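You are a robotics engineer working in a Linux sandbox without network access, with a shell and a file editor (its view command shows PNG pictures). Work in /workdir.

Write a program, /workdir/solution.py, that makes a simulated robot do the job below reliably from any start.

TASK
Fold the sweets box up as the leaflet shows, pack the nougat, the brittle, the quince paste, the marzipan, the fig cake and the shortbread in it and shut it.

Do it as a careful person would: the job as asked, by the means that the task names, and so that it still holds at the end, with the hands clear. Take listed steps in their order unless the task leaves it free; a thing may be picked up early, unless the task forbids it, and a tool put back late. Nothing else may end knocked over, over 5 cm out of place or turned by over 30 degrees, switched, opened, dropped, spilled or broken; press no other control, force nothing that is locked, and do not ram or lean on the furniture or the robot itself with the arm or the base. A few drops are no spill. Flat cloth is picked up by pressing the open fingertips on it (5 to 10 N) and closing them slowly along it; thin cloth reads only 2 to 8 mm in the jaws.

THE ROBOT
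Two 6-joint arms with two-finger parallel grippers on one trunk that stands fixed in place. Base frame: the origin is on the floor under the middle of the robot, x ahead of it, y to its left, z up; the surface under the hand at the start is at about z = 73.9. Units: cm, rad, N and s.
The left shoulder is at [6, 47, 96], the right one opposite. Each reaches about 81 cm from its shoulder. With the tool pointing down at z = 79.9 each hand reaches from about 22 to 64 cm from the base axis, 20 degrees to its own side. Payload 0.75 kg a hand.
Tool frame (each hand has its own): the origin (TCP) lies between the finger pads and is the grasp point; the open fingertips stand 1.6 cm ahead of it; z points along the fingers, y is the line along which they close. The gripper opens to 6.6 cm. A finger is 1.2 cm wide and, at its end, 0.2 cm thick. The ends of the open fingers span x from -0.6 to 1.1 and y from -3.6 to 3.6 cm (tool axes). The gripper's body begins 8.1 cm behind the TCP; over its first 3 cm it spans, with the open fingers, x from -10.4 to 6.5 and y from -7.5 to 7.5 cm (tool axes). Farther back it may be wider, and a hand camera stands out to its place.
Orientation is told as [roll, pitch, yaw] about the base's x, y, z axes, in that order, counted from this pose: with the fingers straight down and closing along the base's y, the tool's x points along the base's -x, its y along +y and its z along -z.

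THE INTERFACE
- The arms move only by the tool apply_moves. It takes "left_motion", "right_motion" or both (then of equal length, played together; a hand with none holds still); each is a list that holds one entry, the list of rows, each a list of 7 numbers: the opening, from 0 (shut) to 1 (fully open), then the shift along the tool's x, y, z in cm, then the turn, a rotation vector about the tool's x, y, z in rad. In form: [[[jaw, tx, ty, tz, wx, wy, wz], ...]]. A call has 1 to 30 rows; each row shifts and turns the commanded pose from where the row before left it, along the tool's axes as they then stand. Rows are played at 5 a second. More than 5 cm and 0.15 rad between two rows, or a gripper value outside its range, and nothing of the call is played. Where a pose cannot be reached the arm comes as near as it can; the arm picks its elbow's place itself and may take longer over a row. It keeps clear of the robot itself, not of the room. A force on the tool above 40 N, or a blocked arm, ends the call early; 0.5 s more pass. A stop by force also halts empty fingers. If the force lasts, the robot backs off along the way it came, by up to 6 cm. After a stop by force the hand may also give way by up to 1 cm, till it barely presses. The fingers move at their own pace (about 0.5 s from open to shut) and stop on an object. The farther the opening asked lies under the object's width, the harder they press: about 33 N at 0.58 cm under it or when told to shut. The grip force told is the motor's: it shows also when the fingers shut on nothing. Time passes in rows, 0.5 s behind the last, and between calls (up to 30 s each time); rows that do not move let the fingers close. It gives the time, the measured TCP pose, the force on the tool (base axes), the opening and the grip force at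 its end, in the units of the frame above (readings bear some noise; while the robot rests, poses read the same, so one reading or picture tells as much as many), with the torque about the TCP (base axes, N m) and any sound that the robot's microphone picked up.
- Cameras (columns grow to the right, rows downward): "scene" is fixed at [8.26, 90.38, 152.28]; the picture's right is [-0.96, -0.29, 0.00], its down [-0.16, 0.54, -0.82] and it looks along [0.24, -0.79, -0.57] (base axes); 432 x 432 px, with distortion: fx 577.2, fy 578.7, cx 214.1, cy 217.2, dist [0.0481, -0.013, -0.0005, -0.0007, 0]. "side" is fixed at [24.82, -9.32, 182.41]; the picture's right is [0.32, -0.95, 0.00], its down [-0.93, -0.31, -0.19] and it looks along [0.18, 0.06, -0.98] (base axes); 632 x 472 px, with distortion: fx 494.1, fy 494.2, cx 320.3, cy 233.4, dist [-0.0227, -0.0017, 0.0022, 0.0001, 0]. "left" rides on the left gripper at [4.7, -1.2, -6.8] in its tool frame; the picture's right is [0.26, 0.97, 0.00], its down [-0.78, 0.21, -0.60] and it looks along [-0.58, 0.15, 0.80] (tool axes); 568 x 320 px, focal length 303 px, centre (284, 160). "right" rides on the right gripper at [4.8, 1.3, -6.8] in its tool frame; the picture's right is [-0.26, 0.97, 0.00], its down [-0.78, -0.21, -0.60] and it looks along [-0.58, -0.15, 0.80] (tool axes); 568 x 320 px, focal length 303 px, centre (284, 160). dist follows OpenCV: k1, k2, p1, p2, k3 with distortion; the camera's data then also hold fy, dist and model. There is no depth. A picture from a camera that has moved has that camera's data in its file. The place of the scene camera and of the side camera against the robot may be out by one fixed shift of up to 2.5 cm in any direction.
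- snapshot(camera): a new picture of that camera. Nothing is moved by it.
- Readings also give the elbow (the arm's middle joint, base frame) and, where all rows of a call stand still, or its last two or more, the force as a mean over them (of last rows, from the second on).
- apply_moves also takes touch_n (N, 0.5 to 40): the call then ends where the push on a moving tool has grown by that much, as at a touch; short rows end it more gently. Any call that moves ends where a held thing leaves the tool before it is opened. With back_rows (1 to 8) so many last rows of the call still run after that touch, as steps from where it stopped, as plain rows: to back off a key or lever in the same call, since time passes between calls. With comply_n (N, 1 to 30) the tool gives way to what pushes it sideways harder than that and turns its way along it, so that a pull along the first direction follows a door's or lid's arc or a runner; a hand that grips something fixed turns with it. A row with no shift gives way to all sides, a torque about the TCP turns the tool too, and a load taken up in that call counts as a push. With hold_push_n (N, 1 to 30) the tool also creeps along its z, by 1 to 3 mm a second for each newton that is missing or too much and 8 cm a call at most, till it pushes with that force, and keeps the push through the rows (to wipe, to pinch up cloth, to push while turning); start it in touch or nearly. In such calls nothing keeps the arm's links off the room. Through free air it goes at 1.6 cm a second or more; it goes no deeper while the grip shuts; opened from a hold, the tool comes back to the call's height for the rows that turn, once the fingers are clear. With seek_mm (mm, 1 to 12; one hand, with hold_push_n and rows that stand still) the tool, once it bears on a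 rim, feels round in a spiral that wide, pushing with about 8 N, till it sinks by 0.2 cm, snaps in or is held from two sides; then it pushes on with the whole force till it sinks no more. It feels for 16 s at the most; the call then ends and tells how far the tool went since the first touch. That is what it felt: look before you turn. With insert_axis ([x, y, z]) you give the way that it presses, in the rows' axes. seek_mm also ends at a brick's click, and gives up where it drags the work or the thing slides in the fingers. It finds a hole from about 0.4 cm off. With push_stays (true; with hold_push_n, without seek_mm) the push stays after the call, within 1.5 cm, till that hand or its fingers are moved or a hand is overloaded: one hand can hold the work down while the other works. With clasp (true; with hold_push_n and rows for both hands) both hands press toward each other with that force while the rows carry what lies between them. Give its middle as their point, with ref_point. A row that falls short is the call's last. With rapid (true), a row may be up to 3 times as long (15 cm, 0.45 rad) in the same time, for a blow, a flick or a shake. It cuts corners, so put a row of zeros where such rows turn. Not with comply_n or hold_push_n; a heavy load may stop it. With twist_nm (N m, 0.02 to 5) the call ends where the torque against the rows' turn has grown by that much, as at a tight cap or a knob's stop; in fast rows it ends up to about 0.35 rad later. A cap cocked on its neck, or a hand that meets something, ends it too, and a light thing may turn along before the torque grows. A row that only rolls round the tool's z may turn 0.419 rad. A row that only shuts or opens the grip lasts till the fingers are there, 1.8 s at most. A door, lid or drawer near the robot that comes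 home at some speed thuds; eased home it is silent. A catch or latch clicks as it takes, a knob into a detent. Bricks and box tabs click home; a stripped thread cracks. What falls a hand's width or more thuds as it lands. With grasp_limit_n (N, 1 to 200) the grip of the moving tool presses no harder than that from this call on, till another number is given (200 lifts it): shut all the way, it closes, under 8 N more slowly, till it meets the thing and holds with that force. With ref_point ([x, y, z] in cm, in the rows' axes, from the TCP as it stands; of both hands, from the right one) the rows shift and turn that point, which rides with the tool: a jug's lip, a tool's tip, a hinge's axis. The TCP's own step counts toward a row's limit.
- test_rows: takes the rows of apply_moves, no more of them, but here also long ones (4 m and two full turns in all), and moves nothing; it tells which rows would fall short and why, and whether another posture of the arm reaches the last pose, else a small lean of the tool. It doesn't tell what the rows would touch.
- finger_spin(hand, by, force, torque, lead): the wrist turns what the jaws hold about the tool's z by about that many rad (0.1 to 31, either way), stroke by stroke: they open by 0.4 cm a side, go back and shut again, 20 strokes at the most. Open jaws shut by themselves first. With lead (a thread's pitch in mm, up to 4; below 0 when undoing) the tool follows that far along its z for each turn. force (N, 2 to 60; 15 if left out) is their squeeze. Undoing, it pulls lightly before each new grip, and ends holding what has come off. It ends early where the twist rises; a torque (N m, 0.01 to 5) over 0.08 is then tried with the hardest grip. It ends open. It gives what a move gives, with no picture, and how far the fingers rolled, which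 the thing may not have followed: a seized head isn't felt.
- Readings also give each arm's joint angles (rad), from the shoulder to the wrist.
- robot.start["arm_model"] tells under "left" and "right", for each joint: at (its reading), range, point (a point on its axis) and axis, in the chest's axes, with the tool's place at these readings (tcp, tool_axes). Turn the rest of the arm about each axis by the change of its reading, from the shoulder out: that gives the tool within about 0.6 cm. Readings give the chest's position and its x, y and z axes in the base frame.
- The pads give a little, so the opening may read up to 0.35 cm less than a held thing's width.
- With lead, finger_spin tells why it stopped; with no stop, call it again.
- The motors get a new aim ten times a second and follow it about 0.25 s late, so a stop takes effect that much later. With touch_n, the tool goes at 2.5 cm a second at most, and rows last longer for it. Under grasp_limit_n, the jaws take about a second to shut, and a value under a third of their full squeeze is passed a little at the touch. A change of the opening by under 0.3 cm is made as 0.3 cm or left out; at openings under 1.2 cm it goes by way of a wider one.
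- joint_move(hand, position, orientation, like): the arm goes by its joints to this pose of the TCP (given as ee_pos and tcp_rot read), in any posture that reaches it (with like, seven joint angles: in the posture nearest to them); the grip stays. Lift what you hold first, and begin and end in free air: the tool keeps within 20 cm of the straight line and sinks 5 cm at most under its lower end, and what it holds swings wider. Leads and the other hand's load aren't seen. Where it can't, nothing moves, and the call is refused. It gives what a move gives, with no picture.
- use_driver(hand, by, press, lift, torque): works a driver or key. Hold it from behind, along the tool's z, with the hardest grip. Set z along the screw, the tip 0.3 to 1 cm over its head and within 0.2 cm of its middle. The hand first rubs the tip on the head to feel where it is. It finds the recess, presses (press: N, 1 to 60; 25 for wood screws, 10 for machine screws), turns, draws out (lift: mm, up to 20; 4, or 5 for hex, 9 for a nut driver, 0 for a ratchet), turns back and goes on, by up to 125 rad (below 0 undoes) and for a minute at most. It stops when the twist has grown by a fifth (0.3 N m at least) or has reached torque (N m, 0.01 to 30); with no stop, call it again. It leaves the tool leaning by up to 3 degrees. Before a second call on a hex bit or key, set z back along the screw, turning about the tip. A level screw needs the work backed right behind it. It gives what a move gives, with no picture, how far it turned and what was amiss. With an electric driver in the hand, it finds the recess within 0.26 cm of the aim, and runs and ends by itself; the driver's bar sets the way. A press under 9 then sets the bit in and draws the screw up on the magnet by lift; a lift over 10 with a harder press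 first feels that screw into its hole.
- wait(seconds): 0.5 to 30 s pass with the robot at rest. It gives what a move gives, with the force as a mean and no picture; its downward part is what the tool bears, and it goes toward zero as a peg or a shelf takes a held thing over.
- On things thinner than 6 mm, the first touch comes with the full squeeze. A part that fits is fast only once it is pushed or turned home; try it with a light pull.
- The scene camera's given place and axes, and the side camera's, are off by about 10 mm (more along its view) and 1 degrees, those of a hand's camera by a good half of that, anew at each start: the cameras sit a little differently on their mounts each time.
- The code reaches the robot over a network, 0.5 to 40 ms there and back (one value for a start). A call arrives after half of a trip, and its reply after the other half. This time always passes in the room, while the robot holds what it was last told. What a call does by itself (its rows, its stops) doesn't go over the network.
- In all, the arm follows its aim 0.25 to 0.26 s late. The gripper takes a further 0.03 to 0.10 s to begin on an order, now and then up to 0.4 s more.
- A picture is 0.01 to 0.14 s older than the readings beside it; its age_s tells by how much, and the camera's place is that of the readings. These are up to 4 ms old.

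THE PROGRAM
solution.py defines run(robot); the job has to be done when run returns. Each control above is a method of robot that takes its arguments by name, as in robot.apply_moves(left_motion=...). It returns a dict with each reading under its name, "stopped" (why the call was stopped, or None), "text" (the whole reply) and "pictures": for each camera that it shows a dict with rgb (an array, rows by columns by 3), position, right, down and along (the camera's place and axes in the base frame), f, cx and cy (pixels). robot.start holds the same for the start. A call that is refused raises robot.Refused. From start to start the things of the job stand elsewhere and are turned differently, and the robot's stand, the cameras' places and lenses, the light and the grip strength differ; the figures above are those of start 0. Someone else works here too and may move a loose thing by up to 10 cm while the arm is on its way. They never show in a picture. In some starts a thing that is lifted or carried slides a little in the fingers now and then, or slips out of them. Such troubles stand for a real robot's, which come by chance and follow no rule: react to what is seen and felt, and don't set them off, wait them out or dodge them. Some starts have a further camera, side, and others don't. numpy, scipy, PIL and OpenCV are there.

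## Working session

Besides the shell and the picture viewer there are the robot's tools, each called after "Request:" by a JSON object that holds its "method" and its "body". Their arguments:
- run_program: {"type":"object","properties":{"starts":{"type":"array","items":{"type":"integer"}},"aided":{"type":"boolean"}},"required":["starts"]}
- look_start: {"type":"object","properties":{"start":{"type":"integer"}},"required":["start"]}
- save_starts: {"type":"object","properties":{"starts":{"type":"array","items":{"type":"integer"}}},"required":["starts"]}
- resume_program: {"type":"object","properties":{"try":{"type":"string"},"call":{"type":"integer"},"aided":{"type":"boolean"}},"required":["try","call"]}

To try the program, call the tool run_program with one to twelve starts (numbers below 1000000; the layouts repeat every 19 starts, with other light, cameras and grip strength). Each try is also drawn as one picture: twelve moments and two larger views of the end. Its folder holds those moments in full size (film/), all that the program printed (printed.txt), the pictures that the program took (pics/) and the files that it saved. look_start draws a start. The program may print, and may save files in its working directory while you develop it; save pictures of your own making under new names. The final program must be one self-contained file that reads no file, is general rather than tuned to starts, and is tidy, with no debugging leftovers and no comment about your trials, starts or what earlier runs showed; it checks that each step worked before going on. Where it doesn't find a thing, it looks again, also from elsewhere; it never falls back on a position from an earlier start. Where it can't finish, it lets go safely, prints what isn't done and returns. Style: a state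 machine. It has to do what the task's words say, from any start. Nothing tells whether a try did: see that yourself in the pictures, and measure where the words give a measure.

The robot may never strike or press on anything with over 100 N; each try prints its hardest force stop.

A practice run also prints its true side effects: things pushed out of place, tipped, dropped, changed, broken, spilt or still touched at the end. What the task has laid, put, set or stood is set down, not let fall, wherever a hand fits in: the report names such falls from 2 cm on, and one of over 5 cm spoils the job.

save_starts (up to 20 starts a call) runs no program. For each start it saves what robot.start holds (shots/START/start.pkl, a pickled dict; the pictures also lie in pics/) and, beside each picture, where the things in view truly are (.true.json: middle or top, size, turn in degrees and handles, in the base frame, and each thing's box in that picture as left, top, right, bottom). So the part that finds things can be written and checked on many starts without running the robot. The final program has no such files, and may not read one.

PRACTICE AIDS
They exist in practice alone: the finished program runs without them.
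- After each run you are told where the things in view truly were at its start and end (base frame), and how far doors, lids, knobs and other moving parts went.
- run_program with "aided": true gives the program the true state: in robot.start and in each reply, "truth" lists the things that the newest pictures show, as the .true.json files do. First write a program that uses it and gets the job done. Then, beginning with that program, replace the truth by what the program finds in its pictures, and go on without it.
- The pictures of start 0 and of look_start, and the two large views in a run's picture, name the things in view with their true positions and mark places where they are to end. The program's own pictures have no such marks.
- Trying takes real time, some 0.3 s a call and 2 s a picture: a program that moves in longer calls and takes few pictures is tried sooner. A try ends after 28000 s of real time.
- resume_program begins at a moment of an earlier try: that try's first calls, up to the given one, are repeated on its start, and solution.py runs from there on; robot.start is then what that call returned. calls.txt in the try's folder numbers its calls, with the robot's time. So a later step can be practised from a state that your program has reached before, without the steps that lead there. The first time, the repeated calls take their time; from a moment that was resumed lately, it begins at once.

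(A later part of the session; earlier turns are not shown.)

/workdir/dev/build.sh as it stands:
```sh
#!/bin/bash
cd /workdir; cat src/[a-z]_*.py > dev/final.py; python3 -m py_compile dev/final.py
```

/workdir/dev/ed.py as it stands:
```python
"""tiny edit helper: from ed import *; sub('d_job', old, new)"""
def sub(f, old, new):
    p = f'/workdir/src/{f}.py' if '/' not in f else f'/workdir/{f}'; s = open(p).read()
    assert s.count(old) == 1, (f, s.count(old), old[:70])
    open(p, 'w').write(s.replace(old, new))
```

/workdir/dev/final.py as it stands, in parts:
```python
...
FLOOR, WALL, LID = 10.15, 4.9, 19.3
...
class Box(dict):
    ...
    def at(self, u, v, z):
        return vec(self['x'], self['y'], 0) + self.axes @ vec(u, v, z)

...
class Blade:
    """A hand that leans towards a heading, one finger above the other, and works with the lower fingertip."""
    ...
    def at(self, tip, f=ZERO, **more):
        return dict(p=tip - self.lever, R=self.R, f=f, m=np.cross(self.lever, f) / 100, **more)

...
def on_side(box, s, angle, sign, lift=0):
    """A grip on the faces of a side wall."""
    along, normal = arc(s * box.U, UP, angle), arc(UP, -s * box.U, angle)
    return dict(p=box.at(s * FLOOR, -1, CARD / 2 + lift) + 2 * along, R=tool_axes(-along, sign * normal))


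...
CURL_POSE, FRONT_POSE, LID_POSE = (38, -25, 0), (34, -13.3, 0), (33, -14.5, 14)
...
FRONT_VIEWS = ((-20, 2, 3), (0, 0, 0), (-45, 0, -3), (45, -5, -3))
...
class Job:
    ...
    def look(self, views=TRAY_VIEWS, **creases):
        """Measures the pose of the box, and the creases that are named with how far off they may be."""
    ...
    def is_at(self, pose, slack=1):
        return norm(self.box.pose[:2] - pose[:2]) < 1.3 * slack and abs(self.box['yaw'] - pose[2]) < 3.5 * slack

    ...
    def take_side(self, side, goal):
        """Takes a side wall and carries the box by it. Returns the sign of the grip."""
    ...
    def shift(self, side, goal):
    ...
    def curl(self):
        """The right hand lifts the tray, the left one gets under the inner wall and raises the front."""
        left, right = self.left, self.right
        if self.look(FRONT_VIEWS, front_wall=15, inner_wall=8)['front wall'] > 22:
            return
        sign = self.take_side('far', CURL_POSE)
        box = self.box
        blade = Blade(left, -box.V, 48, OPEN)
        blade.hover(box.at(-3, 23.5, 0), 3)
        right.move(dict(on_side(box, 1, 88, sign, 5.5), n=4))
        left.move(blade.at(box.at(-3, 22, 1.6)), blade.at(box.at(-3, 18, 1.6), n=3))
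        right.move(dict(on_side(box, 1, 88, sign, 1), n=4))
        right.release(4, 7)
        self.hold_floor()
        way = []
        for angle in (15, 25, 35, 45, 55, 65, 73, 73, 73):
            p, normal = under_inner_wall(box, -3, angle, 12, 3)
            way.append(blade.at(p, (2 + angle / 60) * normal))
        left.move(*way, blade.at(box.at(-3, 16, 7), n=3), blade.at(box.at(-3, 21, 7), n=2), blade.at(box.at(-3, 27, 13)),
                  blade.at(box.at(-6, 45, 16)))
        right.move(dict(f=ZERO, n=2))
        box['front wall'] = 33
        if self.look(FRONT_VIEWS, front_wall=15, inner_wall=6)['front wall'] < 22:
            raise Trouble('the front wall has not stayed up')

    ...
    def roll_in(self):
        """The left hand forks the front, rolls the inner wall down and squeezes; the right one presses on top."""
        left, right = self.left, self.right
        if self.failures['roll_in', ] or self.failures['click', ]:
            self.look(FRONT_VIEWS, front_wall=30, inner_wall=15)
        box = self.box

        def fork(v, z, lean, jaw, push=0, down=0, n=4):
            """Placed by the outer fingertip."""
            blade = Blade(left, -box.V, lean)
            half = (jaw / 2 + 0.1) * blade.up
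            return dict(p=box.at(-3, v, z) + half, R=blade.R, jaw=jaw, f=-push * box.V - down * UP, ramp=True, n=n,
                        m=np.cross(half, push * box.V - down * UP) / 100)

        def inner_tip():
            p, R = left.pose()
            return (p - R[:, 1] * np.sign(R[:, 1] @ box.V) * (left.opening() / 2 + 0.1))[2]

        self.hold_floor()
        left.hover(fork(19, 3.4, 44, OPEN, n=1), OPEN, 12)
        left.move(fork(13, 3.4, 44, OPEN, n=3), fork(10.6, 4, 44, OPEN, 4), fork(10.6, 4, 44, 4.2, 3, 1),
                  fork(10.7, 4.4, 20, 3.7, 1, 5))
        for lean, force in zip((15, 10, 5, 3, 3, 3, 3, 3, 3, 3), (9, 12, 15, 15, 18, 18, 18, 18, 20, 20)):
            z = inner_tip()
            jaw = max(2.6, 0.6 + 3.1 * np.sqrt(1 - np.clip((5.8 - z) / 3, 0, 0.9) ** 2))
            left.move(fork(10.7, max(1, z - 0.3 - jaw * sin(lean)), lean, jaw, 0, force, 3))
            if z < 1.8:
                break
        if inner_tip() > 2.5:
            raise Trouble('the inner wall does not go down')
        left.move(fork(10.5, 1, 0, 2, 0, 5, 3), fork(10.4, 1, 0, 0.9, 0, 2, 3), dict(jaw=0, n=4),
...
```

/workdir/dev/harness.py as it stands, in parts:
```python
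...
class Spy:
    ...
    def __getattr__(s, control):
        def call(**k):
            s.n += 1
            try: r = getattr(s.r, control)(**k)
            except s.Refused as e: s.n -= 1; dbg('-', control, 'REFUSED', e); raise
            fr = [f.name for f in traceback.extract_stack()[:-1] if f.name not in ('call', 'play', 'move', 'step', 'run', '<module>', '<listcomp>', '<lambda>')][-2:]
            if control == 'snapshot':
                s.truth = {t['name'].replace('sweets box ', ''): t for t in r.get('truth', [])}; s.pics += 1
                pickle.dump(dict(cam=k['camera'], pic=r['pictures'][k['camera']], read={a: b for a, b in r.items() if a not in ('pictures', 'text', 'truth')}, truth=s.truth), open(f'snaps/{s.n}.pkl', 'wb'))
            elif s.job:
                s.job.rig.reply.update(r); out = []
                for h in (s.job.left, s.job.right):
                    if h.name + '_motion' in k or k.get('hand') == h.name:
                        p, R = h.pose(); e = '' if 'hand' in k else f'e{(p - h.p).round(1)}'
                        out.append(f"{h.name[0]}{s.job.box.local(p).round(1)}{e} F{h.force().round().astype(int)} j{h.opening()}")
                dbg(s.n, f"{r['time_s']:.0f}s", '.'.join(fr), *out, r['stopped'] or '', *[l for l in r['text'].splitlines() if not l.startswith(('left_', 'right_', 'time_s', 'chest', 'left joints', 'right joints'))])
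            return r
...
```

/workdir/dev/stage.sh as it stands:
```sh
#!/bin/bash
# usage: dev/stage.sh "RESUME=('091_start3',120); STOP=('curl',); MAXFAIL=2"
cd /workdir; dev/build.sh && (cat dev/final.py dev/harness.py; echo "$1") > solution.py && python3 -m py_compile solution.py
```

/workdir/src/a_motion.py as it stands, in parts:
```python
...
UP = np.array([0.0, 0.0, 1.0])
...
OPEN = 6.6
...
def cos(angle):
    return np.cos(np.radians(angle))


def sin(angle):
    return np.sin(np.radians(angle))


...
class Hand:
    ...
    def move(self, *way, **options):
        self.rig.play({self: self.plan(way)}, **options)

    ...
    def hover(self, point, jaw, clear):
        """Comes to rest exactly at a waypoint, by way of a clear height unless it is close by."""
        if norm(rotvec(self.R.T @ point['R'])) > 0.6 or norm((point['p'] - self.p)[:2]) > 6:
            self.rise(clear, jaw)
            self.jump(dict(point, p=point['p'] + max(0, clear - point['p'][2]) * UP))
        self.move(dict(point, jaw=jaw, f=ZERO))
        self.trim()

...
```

```bash
cd /workdir; for r in 067 068 069; do echo "## $r"; tail -25 runs/${r}_start17/solution.py | cut -c1-220; cut -c1-230 runs/${r}_start17/dbg.txt | head -70; done 2>&1 | head -190
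```

```text
## 067
import sys,time; sys.path.insert(0,'/workdir/dev')
from job import *
def run(robot):
    b=Bot(robot,17); b.snap('scene'); b.snap('right')
    try:
        b.L.go(p=b.L.p+[0,10,6]); rpin(b,-2,-2.5); b.snap('left'); fork(b); b.R.rise(12)
    except (Unreach,robot.Refused) as e: print('FAIL',e)
    finally: b.snap('scene'); b.snap('right'); print(b.state()); b.save()
     snap 0 scene  [34.3, -13.7, 74.1] 180.0 0 iw=76 rfe=83 wt=2 fw=49 rs=78 lfe=82 rbe=81 lbe=77
     snap 1 right  [34.3, -13.7, 74.1] 180.0 0 iw=76 rfe=83 wt=2 fw=49 rs=78 lfe=82 rbe=81 lbe=77
445.4 l  [28.7  5.2 88.9] e [ 0.2 -0.3  0.3] [-1.  -0.5 -0.5] F [ 3. -7. -1.] -3 j 4.0 0.1
446.2 r jump [ 32.2 -16.3  85.4] e [-0.1 -0.1 -0.5] [-0.5  0.4  0.8] F [-2. -0.  1.] 0 j 0.0 19.6
447.4 r  [ 31.9 -16.7  77.8] e [-0.4 -0.5 -0.6] [-1.1  0.8  0.2] F [2. 0. 2.] -2 j 0.0 19.5
448.1 r trim [ 32.  -16.4  78.1] e [-0.3 -0.2 -0.4] [-0.2  0.5 -0. ] F [ 3.  2. -4.] -1 j 0.0 19.9
448.9 r trim [ 32.4 -16.1  78.4] e [0.1 0.1 0. ] [ 0.1  0.  -0.3] F [-1.  0. -4.] 0 j 0.0 19.8
450.2 r  [ 32.3 -16.2  74.4] e [ 0.  -0.  -0.1] [-0.3 -0.4  1. ] F [-1. -1. 13.] -1 j 0.0 20.1
451.2 r  [ 32.3 -16.2  74.3] e [-0.  -0.  -0.1] [-0.7 -0.9  1.5] F [-1. -0. 16.] 0 j 0.0 19.6
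     snap 2 left  [34.3, -13.7, 74.0] 180.0 0 iw=76 rfe=83 wt=2 fw=49? rs=78 lfe=82? rbe=81 lbe=77 ls=78
453.4 l  [31.2  1.6 80.8] e [-0.1 -0.3  1.1] [-0.9 -0.2 -0.4] F [-2.  2.  2.] 17 j 6.59 0.2
454.1 l trim [31.4  1.6 79.8] e [ 0.1 -0.2  0.2] [-0.4 -0.   0.5] F [ 0. -1.  2.] 18 j 6.59 0.0
454.8 l trim [31.2  1.8 79.6] e [-0.1 -0.  -0.1] [0.2 0.1 0.1] F [0. 1. 1.] 17 j 6.59 0.1
456.8 l  [31.4 -5.8 80.5] e [ 0.1 -0.3  0.2] [-0.7  0.6  0.7] F [-2.  6.  2.] 18 j 6.59 0.1
     snap 3 left  [34.3, -13.7, 74.0] 180.0 0 iw=76 rfe=88 wt=2 fw=82 rs=78 lfe=88 rbe=81 lbe=77? ls=78?
     snap 4 scene  [34.3, -13.7, 74.0] 180.0 0 iw=76 rfe=88 wt=2 fw=82 rs=78 lfe=88 rbe=81 lbe=77? ls=78?
458.2 l  [31.  -5.1 79.5] e [-0.3 -0.4  0.1] [-0.3  0.2 -0. ] F [1. 1. 2.] 17 j 4.21 0.0
     snap 5 left  [34.3, -13.7, 74.0] 180.0 0 iw=76 rfe=88 wt=1 fw=83 rs=78 lfe=88 rbe=81 lbe=77? ls=78?
     snap 6 scene  [34.3, -13.7, 74.0] 180.0 0 iw=76 rfe=88 wt=1 fw=83 rs=78 lfe=88 rbe=81 lbe=77? ls=78?
460.1 l  [31.1 -5.1 79.1] e [-0.2 -0.3  0.1] [ 0.2 -0.8 -0.7] F [-5.  5.  8.] 16 j 3.66 1.4
     snap 7 left  [34.3, -13.7, 74.0] 180.0 0 iw=92 rfe=89 wt=3 fw=85 rs=78 lfe=93 rbe=81 lbe=77? ls=78?
     snap 8 scene  [34.3, -13.7, 74.0] 180.0 0 iw=92 rfe=89 wt=3 fw=85 rs=78 lfe=93 rbe=81 lbe=77? ls=78?
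461.4 l  [31.1 -5.1 79.1] e [-0.2 -0.2  0.1] [ 0.7 -1.7 -1. ] F [-4.  1. 12.] 17 j 3.71 2.8
     snap 9 left  [34.3, -13.7, 74.0] 180.0 0 iw=94 rfe=91 wt=3 fw=87 rs=79 lfe=95 rbe=81 lbe=77? ls=78?
     snap 10 scene  [34.3, -13.7, 74.0] 180.0 0 iw=94 rfe=91 wt=3 fw=87 rs=79 lfe=95 rbe=81 lbe=77? ls=78?
462.6 l  [31.1 -5.2 79. ] e [-0.2 -0.2  0. ] [ 0.7 -1.9 -1.2] F [-4.  0. 15.] 17 j 3.73 2.7
     snap 11 left  [34.3, -13.7, 74.0] 180.0 0 iw=96 rfe=93 wt=3 fw=88 rs=80 lfe=97 rbe=81 lbe=77? ls=78?
     snap 12 scene  [34.3, -13.7, 74.0] 180.0 0 iw=96 rfe=93 wt=3 fw=88 rs=80 lfe=97 rbe=81 lbe=77? ls=78?
463.8 l  [31.1 -5.2 78.9] e [-0.2 -0.2  0.1] [ 0.7 -1.8 -1.3] F [-4.  1. 15.] 16 j 3.74 3.0
     snap 13 left  [34.3, -13.7, 74.0] 180.0 0 iw=99 rfe=94 wt=3 fw=90 rs=81 lfe=98 rbe=81 lbe=77? ls=78?
     snap 14 scene  [34.3, -13.7, 74.0] 180.0 0 iw=99 rfe=94 wt=3 fw=90 rs=81 lfe=98 rbe=81 lbe=77? ls=78?
465.0 l  [31.  -4.5 77.4] e [-0.3  0.4 -1.3] [ 2.1 -1.2 -0.5] F [-4.  2.  6.] 18 j 3.71 1.9
     snap 15 left  [34.3, -13.7, 74.0] 180.0 0 iw=123 rfe=90 wt=9 fw=90 rs=84 lfe=90 rbe=81 lbe=77? ls=78?
     snap 16 scene  [34.3, -13.7, 74.0] 180.0 0 iw=123 rfe=90 wt=10 fw=90 rs=84 lfe=90 rbe=81 lbe=77 ls=78?
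466.3 l  [31.  -4.8 76.7] e [-0.3 -0.4 -0.3] [ 0.5 -2.  -1.3] F [-1. -4. 16.] 16 j 2.78 4.7
     snap 17 left  [34.3, -13.7, 74.0] 180.0 0 iw=122 rfe=90 wt=20 fw=90 rs=85 lfe=90? rbe=81 lbe=77 ls=78?
     snap 18 scene  [34.3, -13.7, 74.0] 180.0 0 iw=122 rfe=90 wt=21 fw=90 rs=85 lfe=90? rbe=81 lbe=77 ls=78?
467.5 l  [30.9 -4.4 75.5] e [-0.4 -0.  -0.9] [ 1.4 -1.5 -1.2] F [  2. -11.  11.] 18 j 2.78 4.3
     snap 19 left  [34.3, -13.7, 74.0] 180.0 0 iw=124 rfe=90 wt=35 fw=90 rs=86 lfe=90? rbe=81 lbe=77 ls=78?
     snap 20 scene  [34.3, -13.7, 74.0] 180.0 0 iw=124 rfe=90 wt=35 fw=90 rs=87 lfe=90? rbe=81 lbe=77 ls=78?
468.7 l  [30.8 -4.  74.1] e [-0.5  0.4 -1.1] [ 2.3 -1.  -1.1] F [-1. -4. 15.] 16 j 2.7 1.8
     snap 21 left  [34.3, -13.7, 74.0] 180.0 0 iw=124 rfe=90 wt=44 fw=90 rs=87 lfe=90? rbe=81 lbe=77 ls=78?
     snap 22 scene  [34.3, -13.7, 74.0] 180.0 0 iw=124 rfe=90 wt=44 fw=90 rs=87 lfe=90? rbe=81 lbe=77 ls=78?
469.9 l  [30.8 -4.4 74.2] e [-0.5 -0.1 -0.7] [ 0.7 -0.5 -0.5] F [-4.  5.  1.] 19 j 2.1 1.6
     snap 23 left  [34.3, -13.7, 74.0] 180.0 0 iw=123 rfe=90 wt=43 fw=90 rs=87 lfe=90? rbe=81 lbe=77 ls=78?
     snap 24 scene  [34.3, -13.7, 74.0] 180.0 0 iw=123 rfe=90 wt=43 fw=90 rs=87 lfe=90? rbe=81 lbe=77 ls=78?
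472.2 l  [30.9 -4.  74.1] e [-0.4 -0.2 -0.8] [ 0.9 -0.8 -0.4] F [ 1. -7. -6.] 19 j 0.83 24.9
     snap 25 left  [34.3, -13.7, 74.0] 180.0 0 iw=122 rfe=90 wt=58 fw=91 rs=88 lfe=90? rbe=81 lbe=77 ls=78?
     snap 26 scene  [34.3, -13.7, 74.0] 180.0 0 iw=122 rfe=90 wt=58 fw=91 rs=88 lfe=90? rbe=81 lbe=77 ls=78?
     snap 27 scene  [34.3, -13.7, 74.0] 180.0 0 iw=121 rfe=90 wt=58 fw=91 rs=88 lfe=90? rbe=81 lbe=77 ls=78?
474.2 l  [31.7 -3.3 82.9] e [ 0.4  0.5 -1. ] [ 1.2 -0.8  0.2] F [ 1. -1. -2.] 17 j 4.03 0.1
     snap 28 left  [34.3, -13.7, 74.0] 180.0 0 iw=76 rfe=83 wt=27 fw=52 rs=80 lfe=90? rbe=81 lbe=77 ls=78?
475.6 r  [ 32.2 -16.2  85.8] e [-0.1 -0.  -0.1] [ 0.2 -0.   0.1] F [-0.  1. -3.] -3 j 0.0 19.8
     snap 29 scene  [34.2, -13.8, 74.1] 180.0 0 iw=76 rfe=83 wt=27 fw=52 rs=80 lfe=82 rbe=81 lbe=77 ls=78?
     snap 30 right  [34.2, -13.8, 74.1] 180.0 0 iw=76 rfe=83 wt=27 fw=52 rs=80 lfe=82 rbe=81 lbe=77 ls=78?
## 068
import sys,time; sys.path.insert(0,'/workdir/dev')
from job import *
def run(robot):
    b=Bot(robot,17); b.snap('scene'); b.snap('right'); h=b.L; R=b.R; V=b.B[:,1]; U=b.B[:,0]
    try:
        p=h.p.copy()
        fstate(b,h.path([dict(jaw=1.4,n=2),dict(p=p+3*UP,n=3),dict(jaw=0,n=4)]))
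        fstate(b,h.path([dict(p=p+2*UP,f=-8*UP,n=3)])); fstate(b,h.path([dict(p=p+1.2*UP,f=-14*UP,n=3)]))
        fstate(b,h.path([dict(p=p+1.2*UP,f=O,n=3)]))
        R.path([dict(p=R.p+8*UP,n=3)]); Q=lean(V*.94-U*.34,42,U); Q=Q if Q[:,0]@V>0 else Q@Rz(np.pi); t=b.W(6,9.6,5.7)
        R.jump(t+3*UP-2*V,Q); R.path([dict(p=t+1.5*UP)]); R.trim(); fstate(b)
        for P in (10,20,28): fstate(b,R.path([dict(p=t,f=-P*UP,n=3)]))
        fstate(b,R.path([dict(f=O,n=2),dict(p=t+5*UP-8*V)])); release(b,h,4,10); fstate(b)
    except (Unreach,robot.Refused) as e: print('FAIL',e)
    finally: b.snap('scene'); b.snap('right'); print(b.state()); b.save()
     snap 0 scene  [34.3, -13.7, 74.0] 180.0 0 fw=91 iw=122 rfe=90 wt=58 rbe=81 rs=88 lfe=90
     snap 1 right  [34.3, -13.7, 74.0] 180.0 0 fw=91 iw=122 rfe=90 wt=58 rbe=81 rs=88 lfe=90
474.8 l  [31.  -3.9 76.5] e [ 0.1  0.1 -0.6] [-0.3  0.1 -0.2] F [  6. -18.  -6.] 17 j 0.8 25.4
     snap 2 left  [34.3, -13.6, 74.1] 180.0 0 fw=91 iw=122 rfe=90 wt=57 rbe=81 rs=88 lfe=90? lbe=77
     snap 3 right  [34.3, -13.6, 74.1] 180.0 0 fw=91 iw=122 rfe=90 wt=57 rbe=81 rs=88 lfe=90? lbe=77
476.1 l  [30.9 -3.9 76.4] e [0.  0.1 0.3] [-0.6  0.  -0.3] F [-2. -2.  4.] 15 j 0.8 25.0
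     snap 4 left  [34.3, -13.6, 74.0] 180.0 0 fw=91 iw=121 rfe=90 wt=58 rbe=81 rs=88 lfe=90? lbe=77
     snap 5 right  [34.3, -13.6, 74.0] 180.0 0 fw=91 iw=121 rfe=90 wt=58 rbe=81 rs=88 lfe=90? lbe=77
477.4 l  [30.9 -3.9 76.4] e [0.  0.  1.1] [-0.7 -0.  -0.3] F [-2. -1. 21.] 15 j 0.8 25.2
     snap 6 left  [34.3, -13.6, 74.0] 180.0 0 fw=90 iw=120 rfe=90 wt=59 rbe=81 rs=88 lfe=90? lbe=77
     snap 7 right  [34.3, -13.6, 74.0] 180.0 0 fw=90 iw=120 rfe=90 wt=59 rbe=81 rs=88 lfe=90? lbe=77
478.6 l  [31.  -3.9 76.4] e [0.1 0.1 1.1] [-0.5  0.1 -0.3] F [-7.  8.  8.] 16 j 0.8 25.5
     snap 8 left  [34.3, -13.6, 74.0] 180.0 0 fw=90 iw=120 rfe=90 wt=59 rbe=81 rs=88 lfe=90? lbe=77
     snap 9 right  [34.3, -13.6, 74.0] 180.0 0 fw=90 iw=120 rfe=90 wt=59 rbe=81 rs=88 lfe=90? lbe=77
479.8 r  [ 31.8 -17.   80.8] e [-0.5 -0.8 -1.6] [-1.8  1.5 -0. ] F [-1.  1. -3.] 6 j 0.0 20.0
481.3 r jump [39.8 -6.3 81.5] e [-0.5 -0.3 -1.1] [-0.8  1.   0.3] F [-4. -2.  2.] 7 j 0.0 19.2
482.0 r  [39.8 -4.5 80. ] e [-0.5 -0.5 -1.1] [-0.8  1.   0.3] F [-4. -2.  2.] 7 j 0.0 20.2
482.8 r trim [40.3 -4.1 80.3] e [ 0.  -0.1 -0.8] [-0.7  0.7 -0.7] F [ 0.  0. -3.] 6 j 0.0 19.9
483.5 r trim [40.2 -4.1 81. ] e [-0.1 -0.1 -0.1] [-0.1  0.1  0.4] F [ 4.  3. -4.] 8 j 0.0 19.9
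     snap 10 left  [34.3, -13.7, 74.0] 179.0 0 fw=90 iw=120 rfe=90 wt=59 rbe=81 rs=88 lfe=90? lbe=77 ls=88
     snap 11 right  [34.3, -13.7, 74.0] 179.0 0 fw=90 iw=120 rfe=90 wt=59 rbe=81 rs=88 lfe=90 lbe=77 ls=88
484.8 r  [40.1 -5.9 77.5] e [-0.2 -1.9 -2.1] [-4.7 -3.1  3.9] F [ 1. -0.  2.] 7 j 0.0 19.5
     snap 12 left  [34.3, -13.8, 74.0] 179.0 0 fw=90 iw=120 rfe=90 wt=59 rbe=81? rs=88 lfe=90 lbe=77 ls=88
     snap 13 right  [34.3, -13.8, 74.0] 179.0 0 fw=90 iw=120 rfe=90 wt=59 rbe=81? rs=88 lfe=90 lbe=77 ls=88
486.0 r  [39.8 -8.1 75.1] e [-0.5 -4.1 -4.5] [-10.5  -5.5   8.3] F [-1. -1.  1.] 6 j 0.0 19.0
     snap 14 left  [34.3, -13.8, 74.0] 179.0 0 fw=90 iw=120 rfe=90 wt=59 rbe=81? rs=88 lfe=90 lbe=77 ls=88
     snap 15 right  [34.3, -13.8, 74.0] 179.0 0 fw=90 iw=120 rfe=90 wt=59 rbe=81? rs=88 lfe=90 lbe=77 ls=88
487.2 r  [39.8 -8.8 74.4] e [-0.5 -4.8 -5.2] [-13.   -8.2  11.6] F [ 3.  6. 12.] 6 j 0.0 19.3
     snap 16 left  [34.4, -13.8, 74.0] 179.0 0 fw=90 iw=120 rfe=90 wt=59 rbe=81? rs=88 lfe=90 lbe=77 ls=88
     snap 17 right  [34.4, -13.8, 74.0] 179.0 0 fw=90 iw=120 rfe=90 wt=59 rbe=81? rs=88 lfe=90 lbe=77 ls=88
489.5 r  [ 40.3 -11.8  84.7] e [-0.   0.2  0.1] [ 0.1 -0.3  0.3] F [ 5.  2. -3.] 7 j 0.0 19.9
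     snap 18 left  [34.5, -13.7, 74.0] 180.0 0 fw=90 iw=120 rfe=90 wt=59 rbe=81? rs=88 lfe=90? lbe=77 ls=88
     snap 19 right  [34.5, -13.7, 74.0] 180.0 0 fw=90 iw=120 rfe=90 wt=59 rbe=81? rs=88 lfe=90 lbe=77 ls=88
491.5 l  [31.6 -3.5 84.1] e [0.7 0.5 0.2] [-0.5 -0.2 -0.1] F [ 0. -1. -4.] -3 j 4.0 0.0
     snap 20 left  [34.5, -13.2, 74.1] 179.0 0 fw=52 iw=76 rfe=83 wt=33 rbe=81? rs=80 lfe=82 lbe=77 ls=81
     snap 21 right  [34.5, -13.2, 74.1] 179.0 0 fw=52 iw=76 rfe=83 wt=33 rbe=81? rs=80 lfe=82 lbe=77 ls=81
     snap 22 scene  [34.5, -13.2, 74.1] 179.0 0 fw=52 iw=76 rfe=83 wt=33 rbe=81? rs=80 lfe=82 lbe=77 ls=81
     snap 23 right  [34.5, -13.2, 74.1] 179.0 0 fw=52 iw=76 rfe=83 wt=33 rbe=81? rs=80 lfe=82 lbe=77 ls=81
## 069
import sys,time; sys.path.insert(0,'/workdir/dev')
from job import *
def run(robot):
    b=Bot(robot,17); b.snap('scene'); b.snap('right'); h=b.L; R=b.R; V=b.B[:,1]; U=b.B[:,0]; h.jaw=0
    try:
        K,t=thumb(b)
        fstate(b,h.path([dict(jaw=1.3,n=3)])); fstate(b,h.path([dict(jaw=0,n=3)]))
        fstate(b,R.path([K.at(t,n=3),K.at(t+4*UP-5*V)])); release(b,h,4,10); fstate(b)
    except (Unreach,robot.Refused) as e: print('FAIL',e)
    finally: b.snap('scene'); b.snap('right'); print(b.state()); b.save()
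     snap 0 scene  [34.5, -13.7, 74.0] 180.0 0 wt=59 iw=120 fw=90 rfe=90 ls=88 rs=88 lbe=77
     snap 1 right  [34.5, -13.7, 74.0] 180.0 0 wt=59 iw=120 fw=90 rfe=90 ls=88 rs=88 lbe=77 lfe=90
x [-1.  0.  0.]
491.9 r jump [40.2 -5.8 82.1] e [-0.3 -0.4 -1.1] [-1.   1.  -0.2] F [1. 0. 2.] 7 j 0.0 19.9
492.8 r  [40.3 -2.8 79.9] e [-0.2 -0.4 -1.2] [-0.8  1.  -0.2] F [-3. -4.  3.] 8 j 0.0 19.4
493.5 r trim [40.4 -2.8 79.9] e [-0.1 -0.4 -1.1] [-0.9  0.7 -0.1] F [-0. -2. -6.] 7 j 0.0 19.1
494.3 r trim [40.4 -2.1 81.3] e [-0.1  0.3  0.3] [0.2 0.4 0.1] F [ 2.  1. -4.] 6 j 0.0 19.9
495.8 r  [40.7 -2.7 79.5] e [ 0.2 -0.3  0.3] [-0.6 -1.1  0.9] F [ 0. -3.  3.] 6 j 0.0 19.7
     snap 2 left  [34.6, -13.7, 74.1] 180.0 0 wt=60 iw=120 fw=90 rfe=90 ls=88 rs=88 lbe=77? lfe=90 rbe=81
     snap 3 right  [34.6, -13.7, 74.1] 180.0 0 wt=60 iw=120 fw=90 rfe=90 ls=88 rs=88 lbe=77 lfe=90 rbe=81
497.0 r  [40.7 -3.  79. ] e [ 0.2 -0.6 -0.2] [-2.3 -1.5  1.4] F [ 3.  2. 13.] 7 j 0.0 18.8
     snap 4 left  [34.6, -13.7, 74.0] 180.0 0 wt=60 iw=120 fw=90 rfe=90 ls=88 rs=88 lbe=77 lfe=90? rbe=81
     snap 5 right  [34.6, -13.7, 74.0] 180.0 0 wt=60 iw=120 fw=90 rfe=90 ls=88 rs=88 lbe=77 lfe=90? rbe=81
498.2 r  [40.7 -3.1 79. ] e [ 0.2 -0.7 -0.3] [-4.2 -1.9  1.9] F [ 6.  4. 26.] 4 j 0.0 18.9
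     snap 6 left  [34.6, -13.8, 74.0] 180.0 0 wt=61 iw=118 fw=90 rfe=90 ls=88 rs=88 lbe=77 lfe=90? rbe=81
     snap 7 right  [34.6, -13.8, 74.0] 180.0 0 wt=61 iw=118 fw=90 rfe=90 ls=88 rs=88 lbe=77 lfe=90? rbe=81
499.5 r  [40.7 -3.2 78.9] e [ 0.2 -0.8 -0.3] [-5.4 -2.2  2.4] F [ 8. 10. 35.] 2 j 0.0 19.2
     snap 8 left  [34.5, -13.9, 74.0] 180.0 0 wt=66 iw=113 fw=90 rfe=90 ls=88 rs=88 lbe=77 lfe=90? rbe=81
     snap 9 right  [34.5, -13.9, 74.0] 180.0 0 wt=67 iw=113 fw=90 rfe=90 ls=88 rs=88 lbe=77 lfe=90? rbe=81
500.7 l  [31.4 -4.1 76.1] e [ 0.2  0.  -0.4] [-0.5 -0.1  3.8] F [-3.  1.  4.] 34 j 1.38 2.3
     snap 10 left  [34.5, -13.9, 74.0] 180.0 0 wt=78 iw=102 fw=91 rfe=90 ls=89 rs=89 lbe=77 lfe=90? rbe=81
     snap 11 right  [34.5, -13.9, 74.0] 180.0 0 wt=78 iw=102 fw=91 rfe=90 ls=89 rs=89 lbe=77 lfe=90? rbe=81
502.1 l  [31.4 -4.1 76.1] e [ 0.2 -0.  -0.4] [-0.5 -0.1  3.8] F [-7.  8. -1.] 34 j 0.93 24.4
     snap 12 left  [34.3, -13.8, 74.0] 178.0 0 wt=78 iw=102 fw=90 rfe=90 ls=89 rs=89 lbe=77 lfe=90? rbe=81
     snap 13 right  [34.3, -13.8, 74.0] 178.0 0 wt=78 iw=102 fw=90 rfe=90 ls=89 rs=89 lbe=77 lfe=90? rbe=81
503.9 r  [40.3 -7.  83.6] e [-0.2  0.4  0.4] [ 0.4 -0.   0.2] F [ 4.  3. -3.] 5 j 0.0 19.8
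     snap 14 left  [34.4, -13.7, 74.1] 179.0 0 wt=78 iw=102 fw=90 rfe=90 ls=89 rs=89 lbe=77 lfe=90? rbe=81
     snap 15 right  [34.4, -13.7, 74.1] 179.0 0 wt=78 iw=102 fw=90 rfe=90 ls=89 rs=89 lbe=77 lfe=90? rbe=81
505.9 l  [31.7 -3.4 82.4] e [ 0.5  0.7 -1.5] [1.4 0.3 0.8] F [ 1. -1. -3.] -4 j 3.95 0.0
     snap 16 left  [34.4, -13.6, 74.1] 179.0 0 wt=72 iw=107 fw=90 rfe=90 ls=88 rs=88 lbe=77 lfe=90? rbe=81?
     snap 17 right  [34.4, -13.6, 74.1] 179.0 0 wt=72 iw=107 fw=90 rfe=90 ls=88 rs=88 lbe=77 lfe=90? rbe=81?
     snap 18 scene  [34.4, -13.6, 74.1] 179.0 0 wt=72 iw=107 fw=90 rfe=90 ls=88 rs=88 lbe=77 lfe=90? rbe=81?
     snap 19 right  [34.4, -13.6, 74.1] 179.0 0 wt=72 iw=107 fw=90 rfe=90 ls=88 rs=88 lbe=77 lfe=90? rbe=81?
```

```bash
cd /workdir/dev; python3 - <<'E'
from ed import *
sub('d_job','''            self.look(FRONT_VIEWS, front_wall=30, inner_wall=15)
        box = self.box
''','''            self.look(FRONT_VIEWS, front_wall=30, inner_wall=15)
        if not self.is_at(FRONT_POSE, 1.3):
            self.shift('far', FRONT_POSE)
        box = self.box
''')
sub('d_job','''        def fork(v, z, lean, jaw, push=0, down=0, n=4):
            """Placed by the outer fingertip."""
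            blade = Blade(left, -box.V, lean)
            half = (jaw / 2 + 0.1) * blade.up
            return dict(p=box.at(-3, v, z) + half, R=blade.R, jaw=jaw, f=-push * box.V - down * UP, ramp=True, n=n,
                        m=np.cross(half, push * box.V - down * UP) / 100)
''','''        def fork(v, z, lean, jaw, push=0, down=0, n=4):
            """Placed by the outer fingertip."""
            blade = Blade(left, -box.V, lean)
            half = (jaw / 2 + 0.1) * blade.up
            return dict(p=box.at(-3, v, z) + half, R=blade.R, jaw=jaw, f=-push * box.V - down * UP, ramp=True, n=n,
                        m=np.cross(half, push * box.V - down * UP) / 100)

        def under_front(angle, push=0, n=1):
            return fork(FLOOR + 4.1 * cos(angle) + 0.2, max(0.7, 4.1 * sin(angle)), 44, OPEN, push, n=n)
''')
sub('d_job','''        left.hover(fork(19, 3.4, 44, OPEN, n=1), OPEN, 12)
        left.move(fork(13, 3.4, 44, OPEN, n=3), fork(10.6, 4, 44, OPEN, 4), fork(10.6, 4, 44, 4.2, 3, 1),
                  fork(10.7, 4.4, 20, 3.7, 1, 5))
''','''        left.hover(fork(16.4, 1.5, 44, OPEN, n=1), OPEN, 12)
        left.move(fork(16.2, 0.7, 44, OPEN, n=2), under_front(box['front wall'] - 12, n=3),
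                  *[under_front(a, a / 22) for a in np.linspace(box['front wall'], 86, 9)], fork(10.6, 4, 44, OPEN, 4, n=2),
                  fork(10.6, 4, 44, 4.2, 3, 1), fork(10.7, 4.4, 20, 3.7, 1, 5))
''')
E
cd ..; sed -i "s/'left joints', 'right joints'/'left joints', 'right joints', 'stops so far'/" dev/harness.py; dev/stage.sh "RESUME=[('096_start3',266)]; MAXFAIL=2"; head -3 runs/096_start3/calls.txt; sed -n '266p' runs/096_start3/calls.txt
```

```text
1 0.1 s snapshot
2 0.1 s snapshot
3 1.4 s joint_move
266 417.3 s snapshot
```

Request:
{"method": "resume_program", "body": {"try": "096_start3", "call": 266, "aided": true}}

```text
start 3: the program ran to its end; ended at 514 s after 65 calls; force stops 0; side effects: none; picture: runs/097_start3/film.png
truly, at the start (base frame, cm): sweets box middle [36.7, -13.3, 74.0], turned 180.0 degrees; nougat middle [32.1, 12.3, 74.8], turned 1.0 degrees; sweets box inside top [36.7, -13.5, 74.2], turned 180.0 degrees; brittle middle [31.9, 22.7, 74.8], turned 2.0 degrees; quince paste middle [42.2, 12.4, 74.8], turned 9.0 degrees; marzipan middle [42.3, 19.7, 74.8], turned 23.0 degrees; fig cake middle [57.0, 9.4, 74.8], turned -31.0 degrees; shortbread middle [53.8, 22.6, 74.8], turned 1.0 degrees; sweets box left side middle [49.3, -13.3, 74.0], turned to 0.0 degrees (shut 90.0, open 0.0); sweets box front wall middle [36.7, -0.7, 74.0], turned to -0.0 degrees (shut 90.0, open 0.0); sweets box back wall middle [36.6, -25.9, 74.0], turned to -0.0 degrees (shut 90.0, open 0.0); sweets box wall top middle [36.7, 2.1, 74.0], turned to -0.0 degrees (shut 90.0, open 0.0); sweets box left front ear middle [49.3, -0.6, 74.0], turned to -0.0 degrees (shut 90.0, open 0.0); sweets box right side middle [24.1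, -13.3, 74.0], turned to 0.0 degrees (shut 90.0, open 0.0); sweets box left back ear middle [49.2, -25.9, 74.0], turned to 0.0 degrees (shut 90.0, open 0.0); sweets box inner wall middle [36.7, 4.8, 74.0], turned to 0.0 degrees (shut 90.0, open 0.0)
truly, at the end (base frame, cm): sweets box middle [34.4, -13.4, 74.0], turned -180.0 degrees; nougat middle [32.1, 12.3, 74.8], turned 1.0 degrees; sweets box inside top [34.4, -13.6, 74.2], turned -180.0 degrees; brittle middle [31.9, 22.7, 74.8], turned 2.0 degrees; quince paste middle [42.2, 12.4, 74.8], turned 9.0 degrees; marzipan middle [42.3, 19.7, 74.8], turned 23.0 degrees; fig cake middle [57.0, 9.4, 74.8], turned -31.0 degrees; shortbread middle [53.8, 22.6, 74.8], turned 1.0 degrees; sweets box right front ear middle [26.5, -3.1, 77.0], turned to 80.2 degrees (shut 90.0, open 0.0); sweets box left front ear middle [42.1, -3.0, 77.0], turned to 80.3 degrees (shut 90.0, open 0.0); sweets box front wall middle [34.3, -0.8, 74.1], turned to 0.1 degrees (shut 90.0, open 0.0); sweets box wall top middle [34.3, 2.0, 74.1], turned to 0.5 degrees (shut 90.0, open 0.0); sweets box inner wall middle [34.3, 4.8, 74.1], turned to 0.2 degrees (shut 90.0, open 0.0); sweets box right side middle [23.8, -13.4, 76.5], turned to 79.4 degrees (shut 90.0, open 0.0); sweets box right back ear middle [26.5, -23.2, 77.0], turned to 91.8 degrees (shut 90.0, open 0.0); sweets box left back ear middle [42.3, -23.1, 77.0], turned to 90.7 degrees (shut 90.0, open 0.0)
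truly, parts that move: sweets box left side turns from 90 (shut) to 0 (open) degrees: 0 at the start, 0 to 86.9 on the way, 79.6 at the end; sweets box front wall turns from 90 (shut) to 0 (open) degrees: -0 at the start, -0 to 1 on the way, 0.1 at the end; sweets box back wall turns from 90 (shut) to 0 (open) degrees: -0 at the start, -0.1 to 24.6 on the way, 23 at the end; sweets box wall top turns from 90 (shut) to 0 (open) degrees: -0 at the start, -0.9 to 0.7 on the way, 0.5 at the end; sweets box left front ear turns from 90 (shut) to 0 (open) degrees: -0 at the start, -0 to 84.8 on the way, 80.3 at the end; sweets box right side turns from 90 (shut) to 0 (open) degrees: 0 at the start, 0 to 79.7 on the way, 79.4 at the end; sweets box left back ear turns from 90 (shut) to 0 (open) degrees: 0 at the start, 0 to 90.8 on the way, 90.7 at the end; sweets box inner wall turns from 90 (shut) to 0 (open) degrees: 0 at the start, -0.7 to 0.4 on the way, 0.2 at the end
('roll_in',): the left hand does not hold the card
('roll_in',): the left hand does not hold the card
```

```bash
cd /workdir; head -22 runs/097_start3/dbg.txt | cut -c1-200; diff <(head -266 runs/096_start3/calls.txt) <(head -266 runs/097_start3/calls.txt) | head -20; ls runs/097_start3 runs/097_start3/film
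```

```text
=== ('roll_in',) call 266 sim 417 real 0 at 16:30:08 pics 0
267 418s hover.rise r[-11.1  12.7  26.1]e[-0.2 -0.1  0. ] F[0 4 0] j0.0 
268 420s jump.swing r[-2.  -2.4 18.5] F[4 2 0] j0.0 
269 422s hold_floor.hover r[-1.9 -2.2  4.7]e[0.1 0.3 0.1] F[ 0 -1  2] j0.0 
270 422s hover.trim r[-2.  -2.5  4.5]e[ 0.  0. -0.] F[1 1 1] j0.0 
271 424s roll_in.hold_floor r[-2.  -2.7  0.7]e[ 0.  -0.2  0.2] F[ 0  0 11] j0.0 
272 425s roll_in.hold_floor r[-2.  -2.7  0.7]e[ 0.  -0.2  0.1] F[ 0  2 16] j0.0 
273 426s jump.swing l[-3.2 14.2 12.3] F[-2  3  1] j6.6 
274 427s roll_in.hover l[-2.9 14.1  4.2]e[0.1 0.1 0.3] F[-2  2  2] j6.6 
275 428s hover.trim l[-2.9 14.   4. ]e[0.1 0.  0.2] F[ 0 -1  2] j6.6 
276 428s hover.trim l[-3.1 14.1  3.8]e[-0.1  0.2 -0.1] F[-3  4  2] j6.6 
277 434s _run_code.roll_in l[-3.5  9.5  4.1]e[-0.5  0.7 -1. ] F[-4  7  1] j3.6 
278 436s _run_code.roll_in l[-3.  10.6  2.2]e[ 0.   1.6 -1.7] F[-4  6  2] j3.6 
279 437s _run_code.roll_in l[-3.1 11.1  0.2]e[-0.1  1.8 -1.9] F[-4  8  4] j2.57 
280 438s _run_code.roll_in l[-3.1 11.1  0. ]e[-0.1  1.8 -1.1] F[-8 18 20] j2.6 
281 443s _run_code.roll_in l[-2.8 10.1  2.5]e[ 0.2  0.3 -0.5] F[  6 -12  -2] j0.0 
!!! ('roll_in',): the left hand does not hold the card
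282 444s let_go.release r[-1.9 -4.3  4.3]e[0.1 0.1 0.2] F[ 3  3 -3] j1.49 
283 446s let_go.rise r[-2.2 -4.6 24.2]e[-0.2 -0.2  0.2] F[ 1  0 -4] j1.49 
284 447s let_go.swing r[-2.1 -4.6 24.3] F[0 0 0] j1.49 
285 449s let_go.release l[-3.1 10.2  6.2]e[-0.   0.5 -0.8] F[-1  0 -3] j1.49 
286 450s let_go.rise l[-2.9  9.9 19.7]e[ 0.1  0.2 -0.3] F[-4  8 -1] j1.49 
226,229c226,229
< 226 355.1 s apply_moves
< 227 355.8 s apply_moves
< 228 356.5 s apply_moves
< 229 358.9 s apply_moves
---
> 226 355.2 s apply_moves
> 227 355.9 s apply_moves
> 228 356.6 s apply_moves
> 229 359.0 s apply_moves
232c232
< 232 362.1 s apply_moves
---
> 232 362.2 s apply_moves
235c235
< 235 364.9 s apply_moves
---
> 235 364.8 s apply_moves
239,240c239,240
< 239 369.6 s apply_moves
runs/097_start3:
calls.txt
dbg.txt
film
film.png
pics
printed.txt
snaps
solution.py
states

runs/097_start3/film:
00_324s.png
01_342s.png
02_360s.png
03_360s.png
04_380s.png
05_405s.png
06_427s.png
07_450s.png
08_476s.png
09_476s.png
10_505s.png
11_514s.png
```

View /workdir/runs/097_start3/film.png

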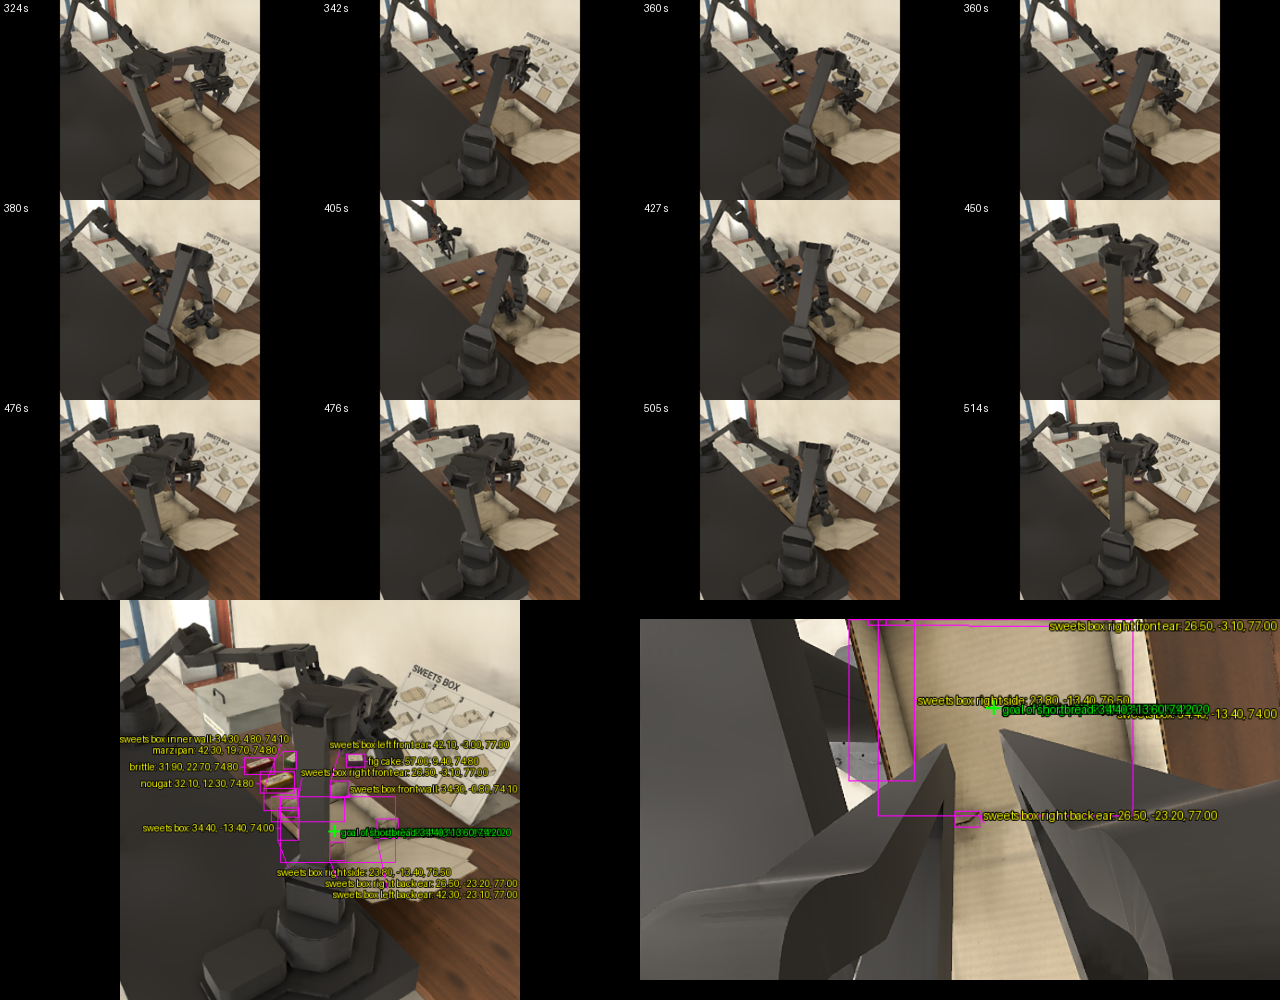

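```bash
cd /workdir; sed -n 166,195p dev/job.py | cut -c1-330; grep -n "enter(" runs/06[0-6]_start17/solution.py | cut -c1-250; grep -E "^(22[9]|23[0-9]|24[0-8]) " runs/096_start3/dbg.txt | cut -c1-150
```

```text
def move(b,sd,goal,yaw,a=82):
    F=wall(b,sd); h=b.R; h.hover(F.at(a,2),4); h.path([F.at(a,7)]); h.trim(); h.path([F.at(a,2,n=3),dict(jaw=0,n=3)]); carry(b,F,goal,yaw,2); release(b,h); b.snap('right')
def chain(f,S,s):
    e=lambda a:A(cs(a)); return A([10.15,.15])+4.9*e(f)+.6*e(f+S/2)+s*e(f+S)-.15*e(f+S+90),e(f+S+90)
def rpin(b,u,v,P=14,tilt=28):
    h=b.R; R=lean(b.B[:,1],tilt,b.B[:,0]); R=R if R[:,0]@b.B[:,1]>0 else R@Rz(np.pi); p=b.W(u,v,.3+.5*cs(tilt)[1])
    h.hover(dict(p=p,R=R),0,12); h.go(p=p+4*UP); h.trim(); press(h,p,P)
def enter(b,sd,goal,yaw,u=-3):
    F=Fold(b,'',(sd*10.15,1),(-sd,0),4.9); h=b.R; h.hover(F.at(85,2),4); h.path([F.at(85,7)]); h.trim(); h.path([F.at(85,2,n=3),dict(jaw=0,n=3)]); carry(b,F,goal,yaw,2)
    V=b.B[:,1]; K=Blade(b.L,-V,48); K.near(b.W(u,23.5,0),3); h.path([F.at(88,2,off=5.5*UP,n=4)]); b.snap('left'); print('lifted',[(n,b.seen[n]['centre']) for n in ('sweets box','inner wall') if n in b.seen])
    b.L.path([K.at(b.W(u,22,1.6)),K.at(b.W(u,18,1.6),n=3)]); h.path([F.at(88,2,off=1*UP,n=4)]); release(b,h); b.snap('right'); print('enter',b.state()); return K
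def curl(b,K,u=-3):
    h=b.L; V=b.B[:,1]; way=[]
    for f in (15,25,35,45,55,65,73,73,73):
        (v,z),(nv,nz)=chain(f,12,3.0); way.append(K.at(b.W(u,v,z),(2+f/60)*(nv*V+nz*UP)))
    h.path(way); b.snap('left'); print('curl',loc(b,K.tip()),h.force().round(),b.state())
    h.path([K.at(b.W(u,16,7),n=3),K.at(b.W(u,21,7),n=2),K.at(b.W(u,27,13))]); b.snap('left'); print('curl',b.state())
def crease(b,f0,goal,yaw,top=146,low=14):
    h=b.R; c,B=b.c.copy(),b.B.copy(); sg=1
    def at(fw,psi,s=1.4,pose=None,**k):
        c_,B_=pose or (c,B); V=B_[:,1]; (v,z),_=chain(fw,psi-fw,s); d=V*cs(psi)[0]+UP*cs(psi)[1]; n=-V*cs(psi)[1]+UP*cs(psi)[0]
        return dict(p=c_+B_@[0,v,z]+.15*n,R=frame(-d,sg*n),**k)
    U=B[:,0]; rollw=lambda:[at(f0,a,m=U*.25,f=-3*UP) for a in np.linspace(70,top,10)]+[at(f,top,m=U*.35,f=-9*UP) for f in np.linspace(f0,low,3)]
    m=[]
    for sg in (1,-1): m.append(h.margin([at(f0,62)]+rollw()))
    sg=(1,-1)[int(np.argmax(m))]; dbg('margins',m)
    w=at(f0,f0+2); R=at(f0,62)['R']; h.rise(14,jaw=4.5); h.jump(w['p']-6.5*R[:,2],R); h.trim(); h.path([dict(p=w['p'],n=3),dict(jaw=0,n=4)],grasp_limit_n=200); b.snap('right'); print('grip',h.opening(),b.state())
    h.path(rollw()+[dict(n=20)]); b.snap('right'); print('rolled',h.opening(),h.force().round(),b.state())
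    h.path([at(f,a,f=O) for f,a in zip(np.linspace(low,30,6),np.linspace(top-5,100,6))]); y0=yawof(B); G=A([*goal,TZ]); b.snap('right'); print('back',b.state())
    h.path([at(30,100,pose=(c+t*(G-c),Rz(rad(y0+t*(yaw-y0))))) for t in np.arange(1,9)/8]); h.trim(1); release(b,h,3,12); b.snap('right'); print('creased',b.state())
runs/060_start17/solution.py:7:        K=enter(b,1,(35,-15),0); rpin(b,-2,-2.5); b.snap('left'); curl(b,K); fork(b); b.R.rise(12)
runs/061_start17/solution.py:6:        K=enter(b,-1,(38,-25),0); rpin(b,-2,-2.5); b.snap('left'); curl(b,K); b.R.rise(12); b.snap('right')
229 359s take_side.pinch r[10.3 -1.1  2.1]e[-0.2 -0.1 -0. ] F[3 1 6] j0.19 
230 360s curl.take_side r[ 9.8 -1.   2.3]e[-0.4  0.  -0.3] F[ 4  2 -3] j0.19 
231 361s take_side.trim r[ 9.9 -1.1  2.4]e[-0.3 -0.  -0.2] F[-4 -2  0] j0.19 
232 362s hover.rise l[-0.4 30.9  9.8]e[-0.4 -0.   0.3] F[-1  0 -1] j6.6 
233 363s jump.swing l[-3.4 21.1  8.9] F[-3  2  2] j6.6 
234 364s hover.hover l[-3.1 21.   5.4]e[-0.1 -0.2 -0.2] F[-3  4  2] j6.6 
235 365s hover.trim l[-3.1 21.1  5.3]e[-0.1 -0.1 -0.2] F[ 3 -4 -4] j6.6 
236 366s hover.trim l[-3.1 21.3  5.3]e[-0.1  0.1 -0.2] F[ 0 -1 -3] j6.6 
237 367s _run_code.curl r[10.1 -1.2  7.5]e[-0.2 -0.2 -0.1] F[-1  0 -4] j0.19 
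238 368s _run_code.curl l[-2.4 16.4  4.3]e[0.6 0.8 0.1] F[-3  5  2] j6.6 
239 370s _run_code.curl r[10.5 -1.4  3.2]e[ 0.3 -0.4  0.1] F[ 2 -1  3] j0.19 
240 372s curl.release r[10.4 -1.   9.7]e[-0.1 -0.  -0.5] F[-1  0 -3] j4.0 
241 373s hover.rise r[10.4 -1.  17.7]e[-0.   0.  -0.3] F[ 0  0 -3] j0.0 
242 375s jump.swing r[-2.  -2.4 18.4] F[5 2 0] j0.0 
243 377s hold_floor.hover r[-1.8 -2.5  5.2]e[0.2 0.  0.7] F[ 1 -1  2] j0.0 
244 378s hover.trim r[-1.9 -2.5  4.5]e[ 0.1  0.  -0. ] F[ 1 -1  2] j0.0 
245 378s hover.trim r[-1.9 -2.4  4.5]e[ 0.1  0.1 -0. ] F[ 3  1 -3] j0.0 
246 380s curl.hold_floor r[-2.1 -2.4  0.7]e[-0.1  0.1  0.2] F[-4 -2 26] j0.0 
247 381s curl.hold_floor r[-2.1 -2.4  0.7]e[-0.1  0.1  0.2] F[-5 -1 25] j0.0 
248 386s _run_code.curl l[-6.  42.8 19.2]e[0.  0.1 0.6] F[ 5 -2 -2] j6.6 
```

```bash
cd /workdir/dev; python3 - <<'E'
from ed import *
sub('d_job','''        sign = self.take_side('far', CURL_POSE)
''','''        sign = self.take_side('near', CURL_POSE)
''')
sub('d_job','''        right.move(dict(on_side(box, 1, 88, sign, 5.5), n=4))
''','''        right.move(dict(on_side(box, -1, 88, sign, 6), n=4))
''')
sub('d_job','''        right.move(dict(on_side(box, 1, 88, sign, 1), n=4))
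''','''        right.move(dict(on_side(box, -1, 88, sign, 1), n=4))
''')
E
cd ..; dev/stage.sh "RESUME=[('093_start3',207)]; MAXFAIL=2"; cd dev; python3 dry.py 3 8
```

```text
3 [ 37. -13.   0.] sim 771 calls 470 pics 61
   8 nougat leans [30, 39]
   8 brittle leans [30, 42]
   8 fig cake leans [33, 18]
   8 shortbread leans [21, 12]
8 [ 38. -15. -24.] sim 772 calls 470 pics 61
```

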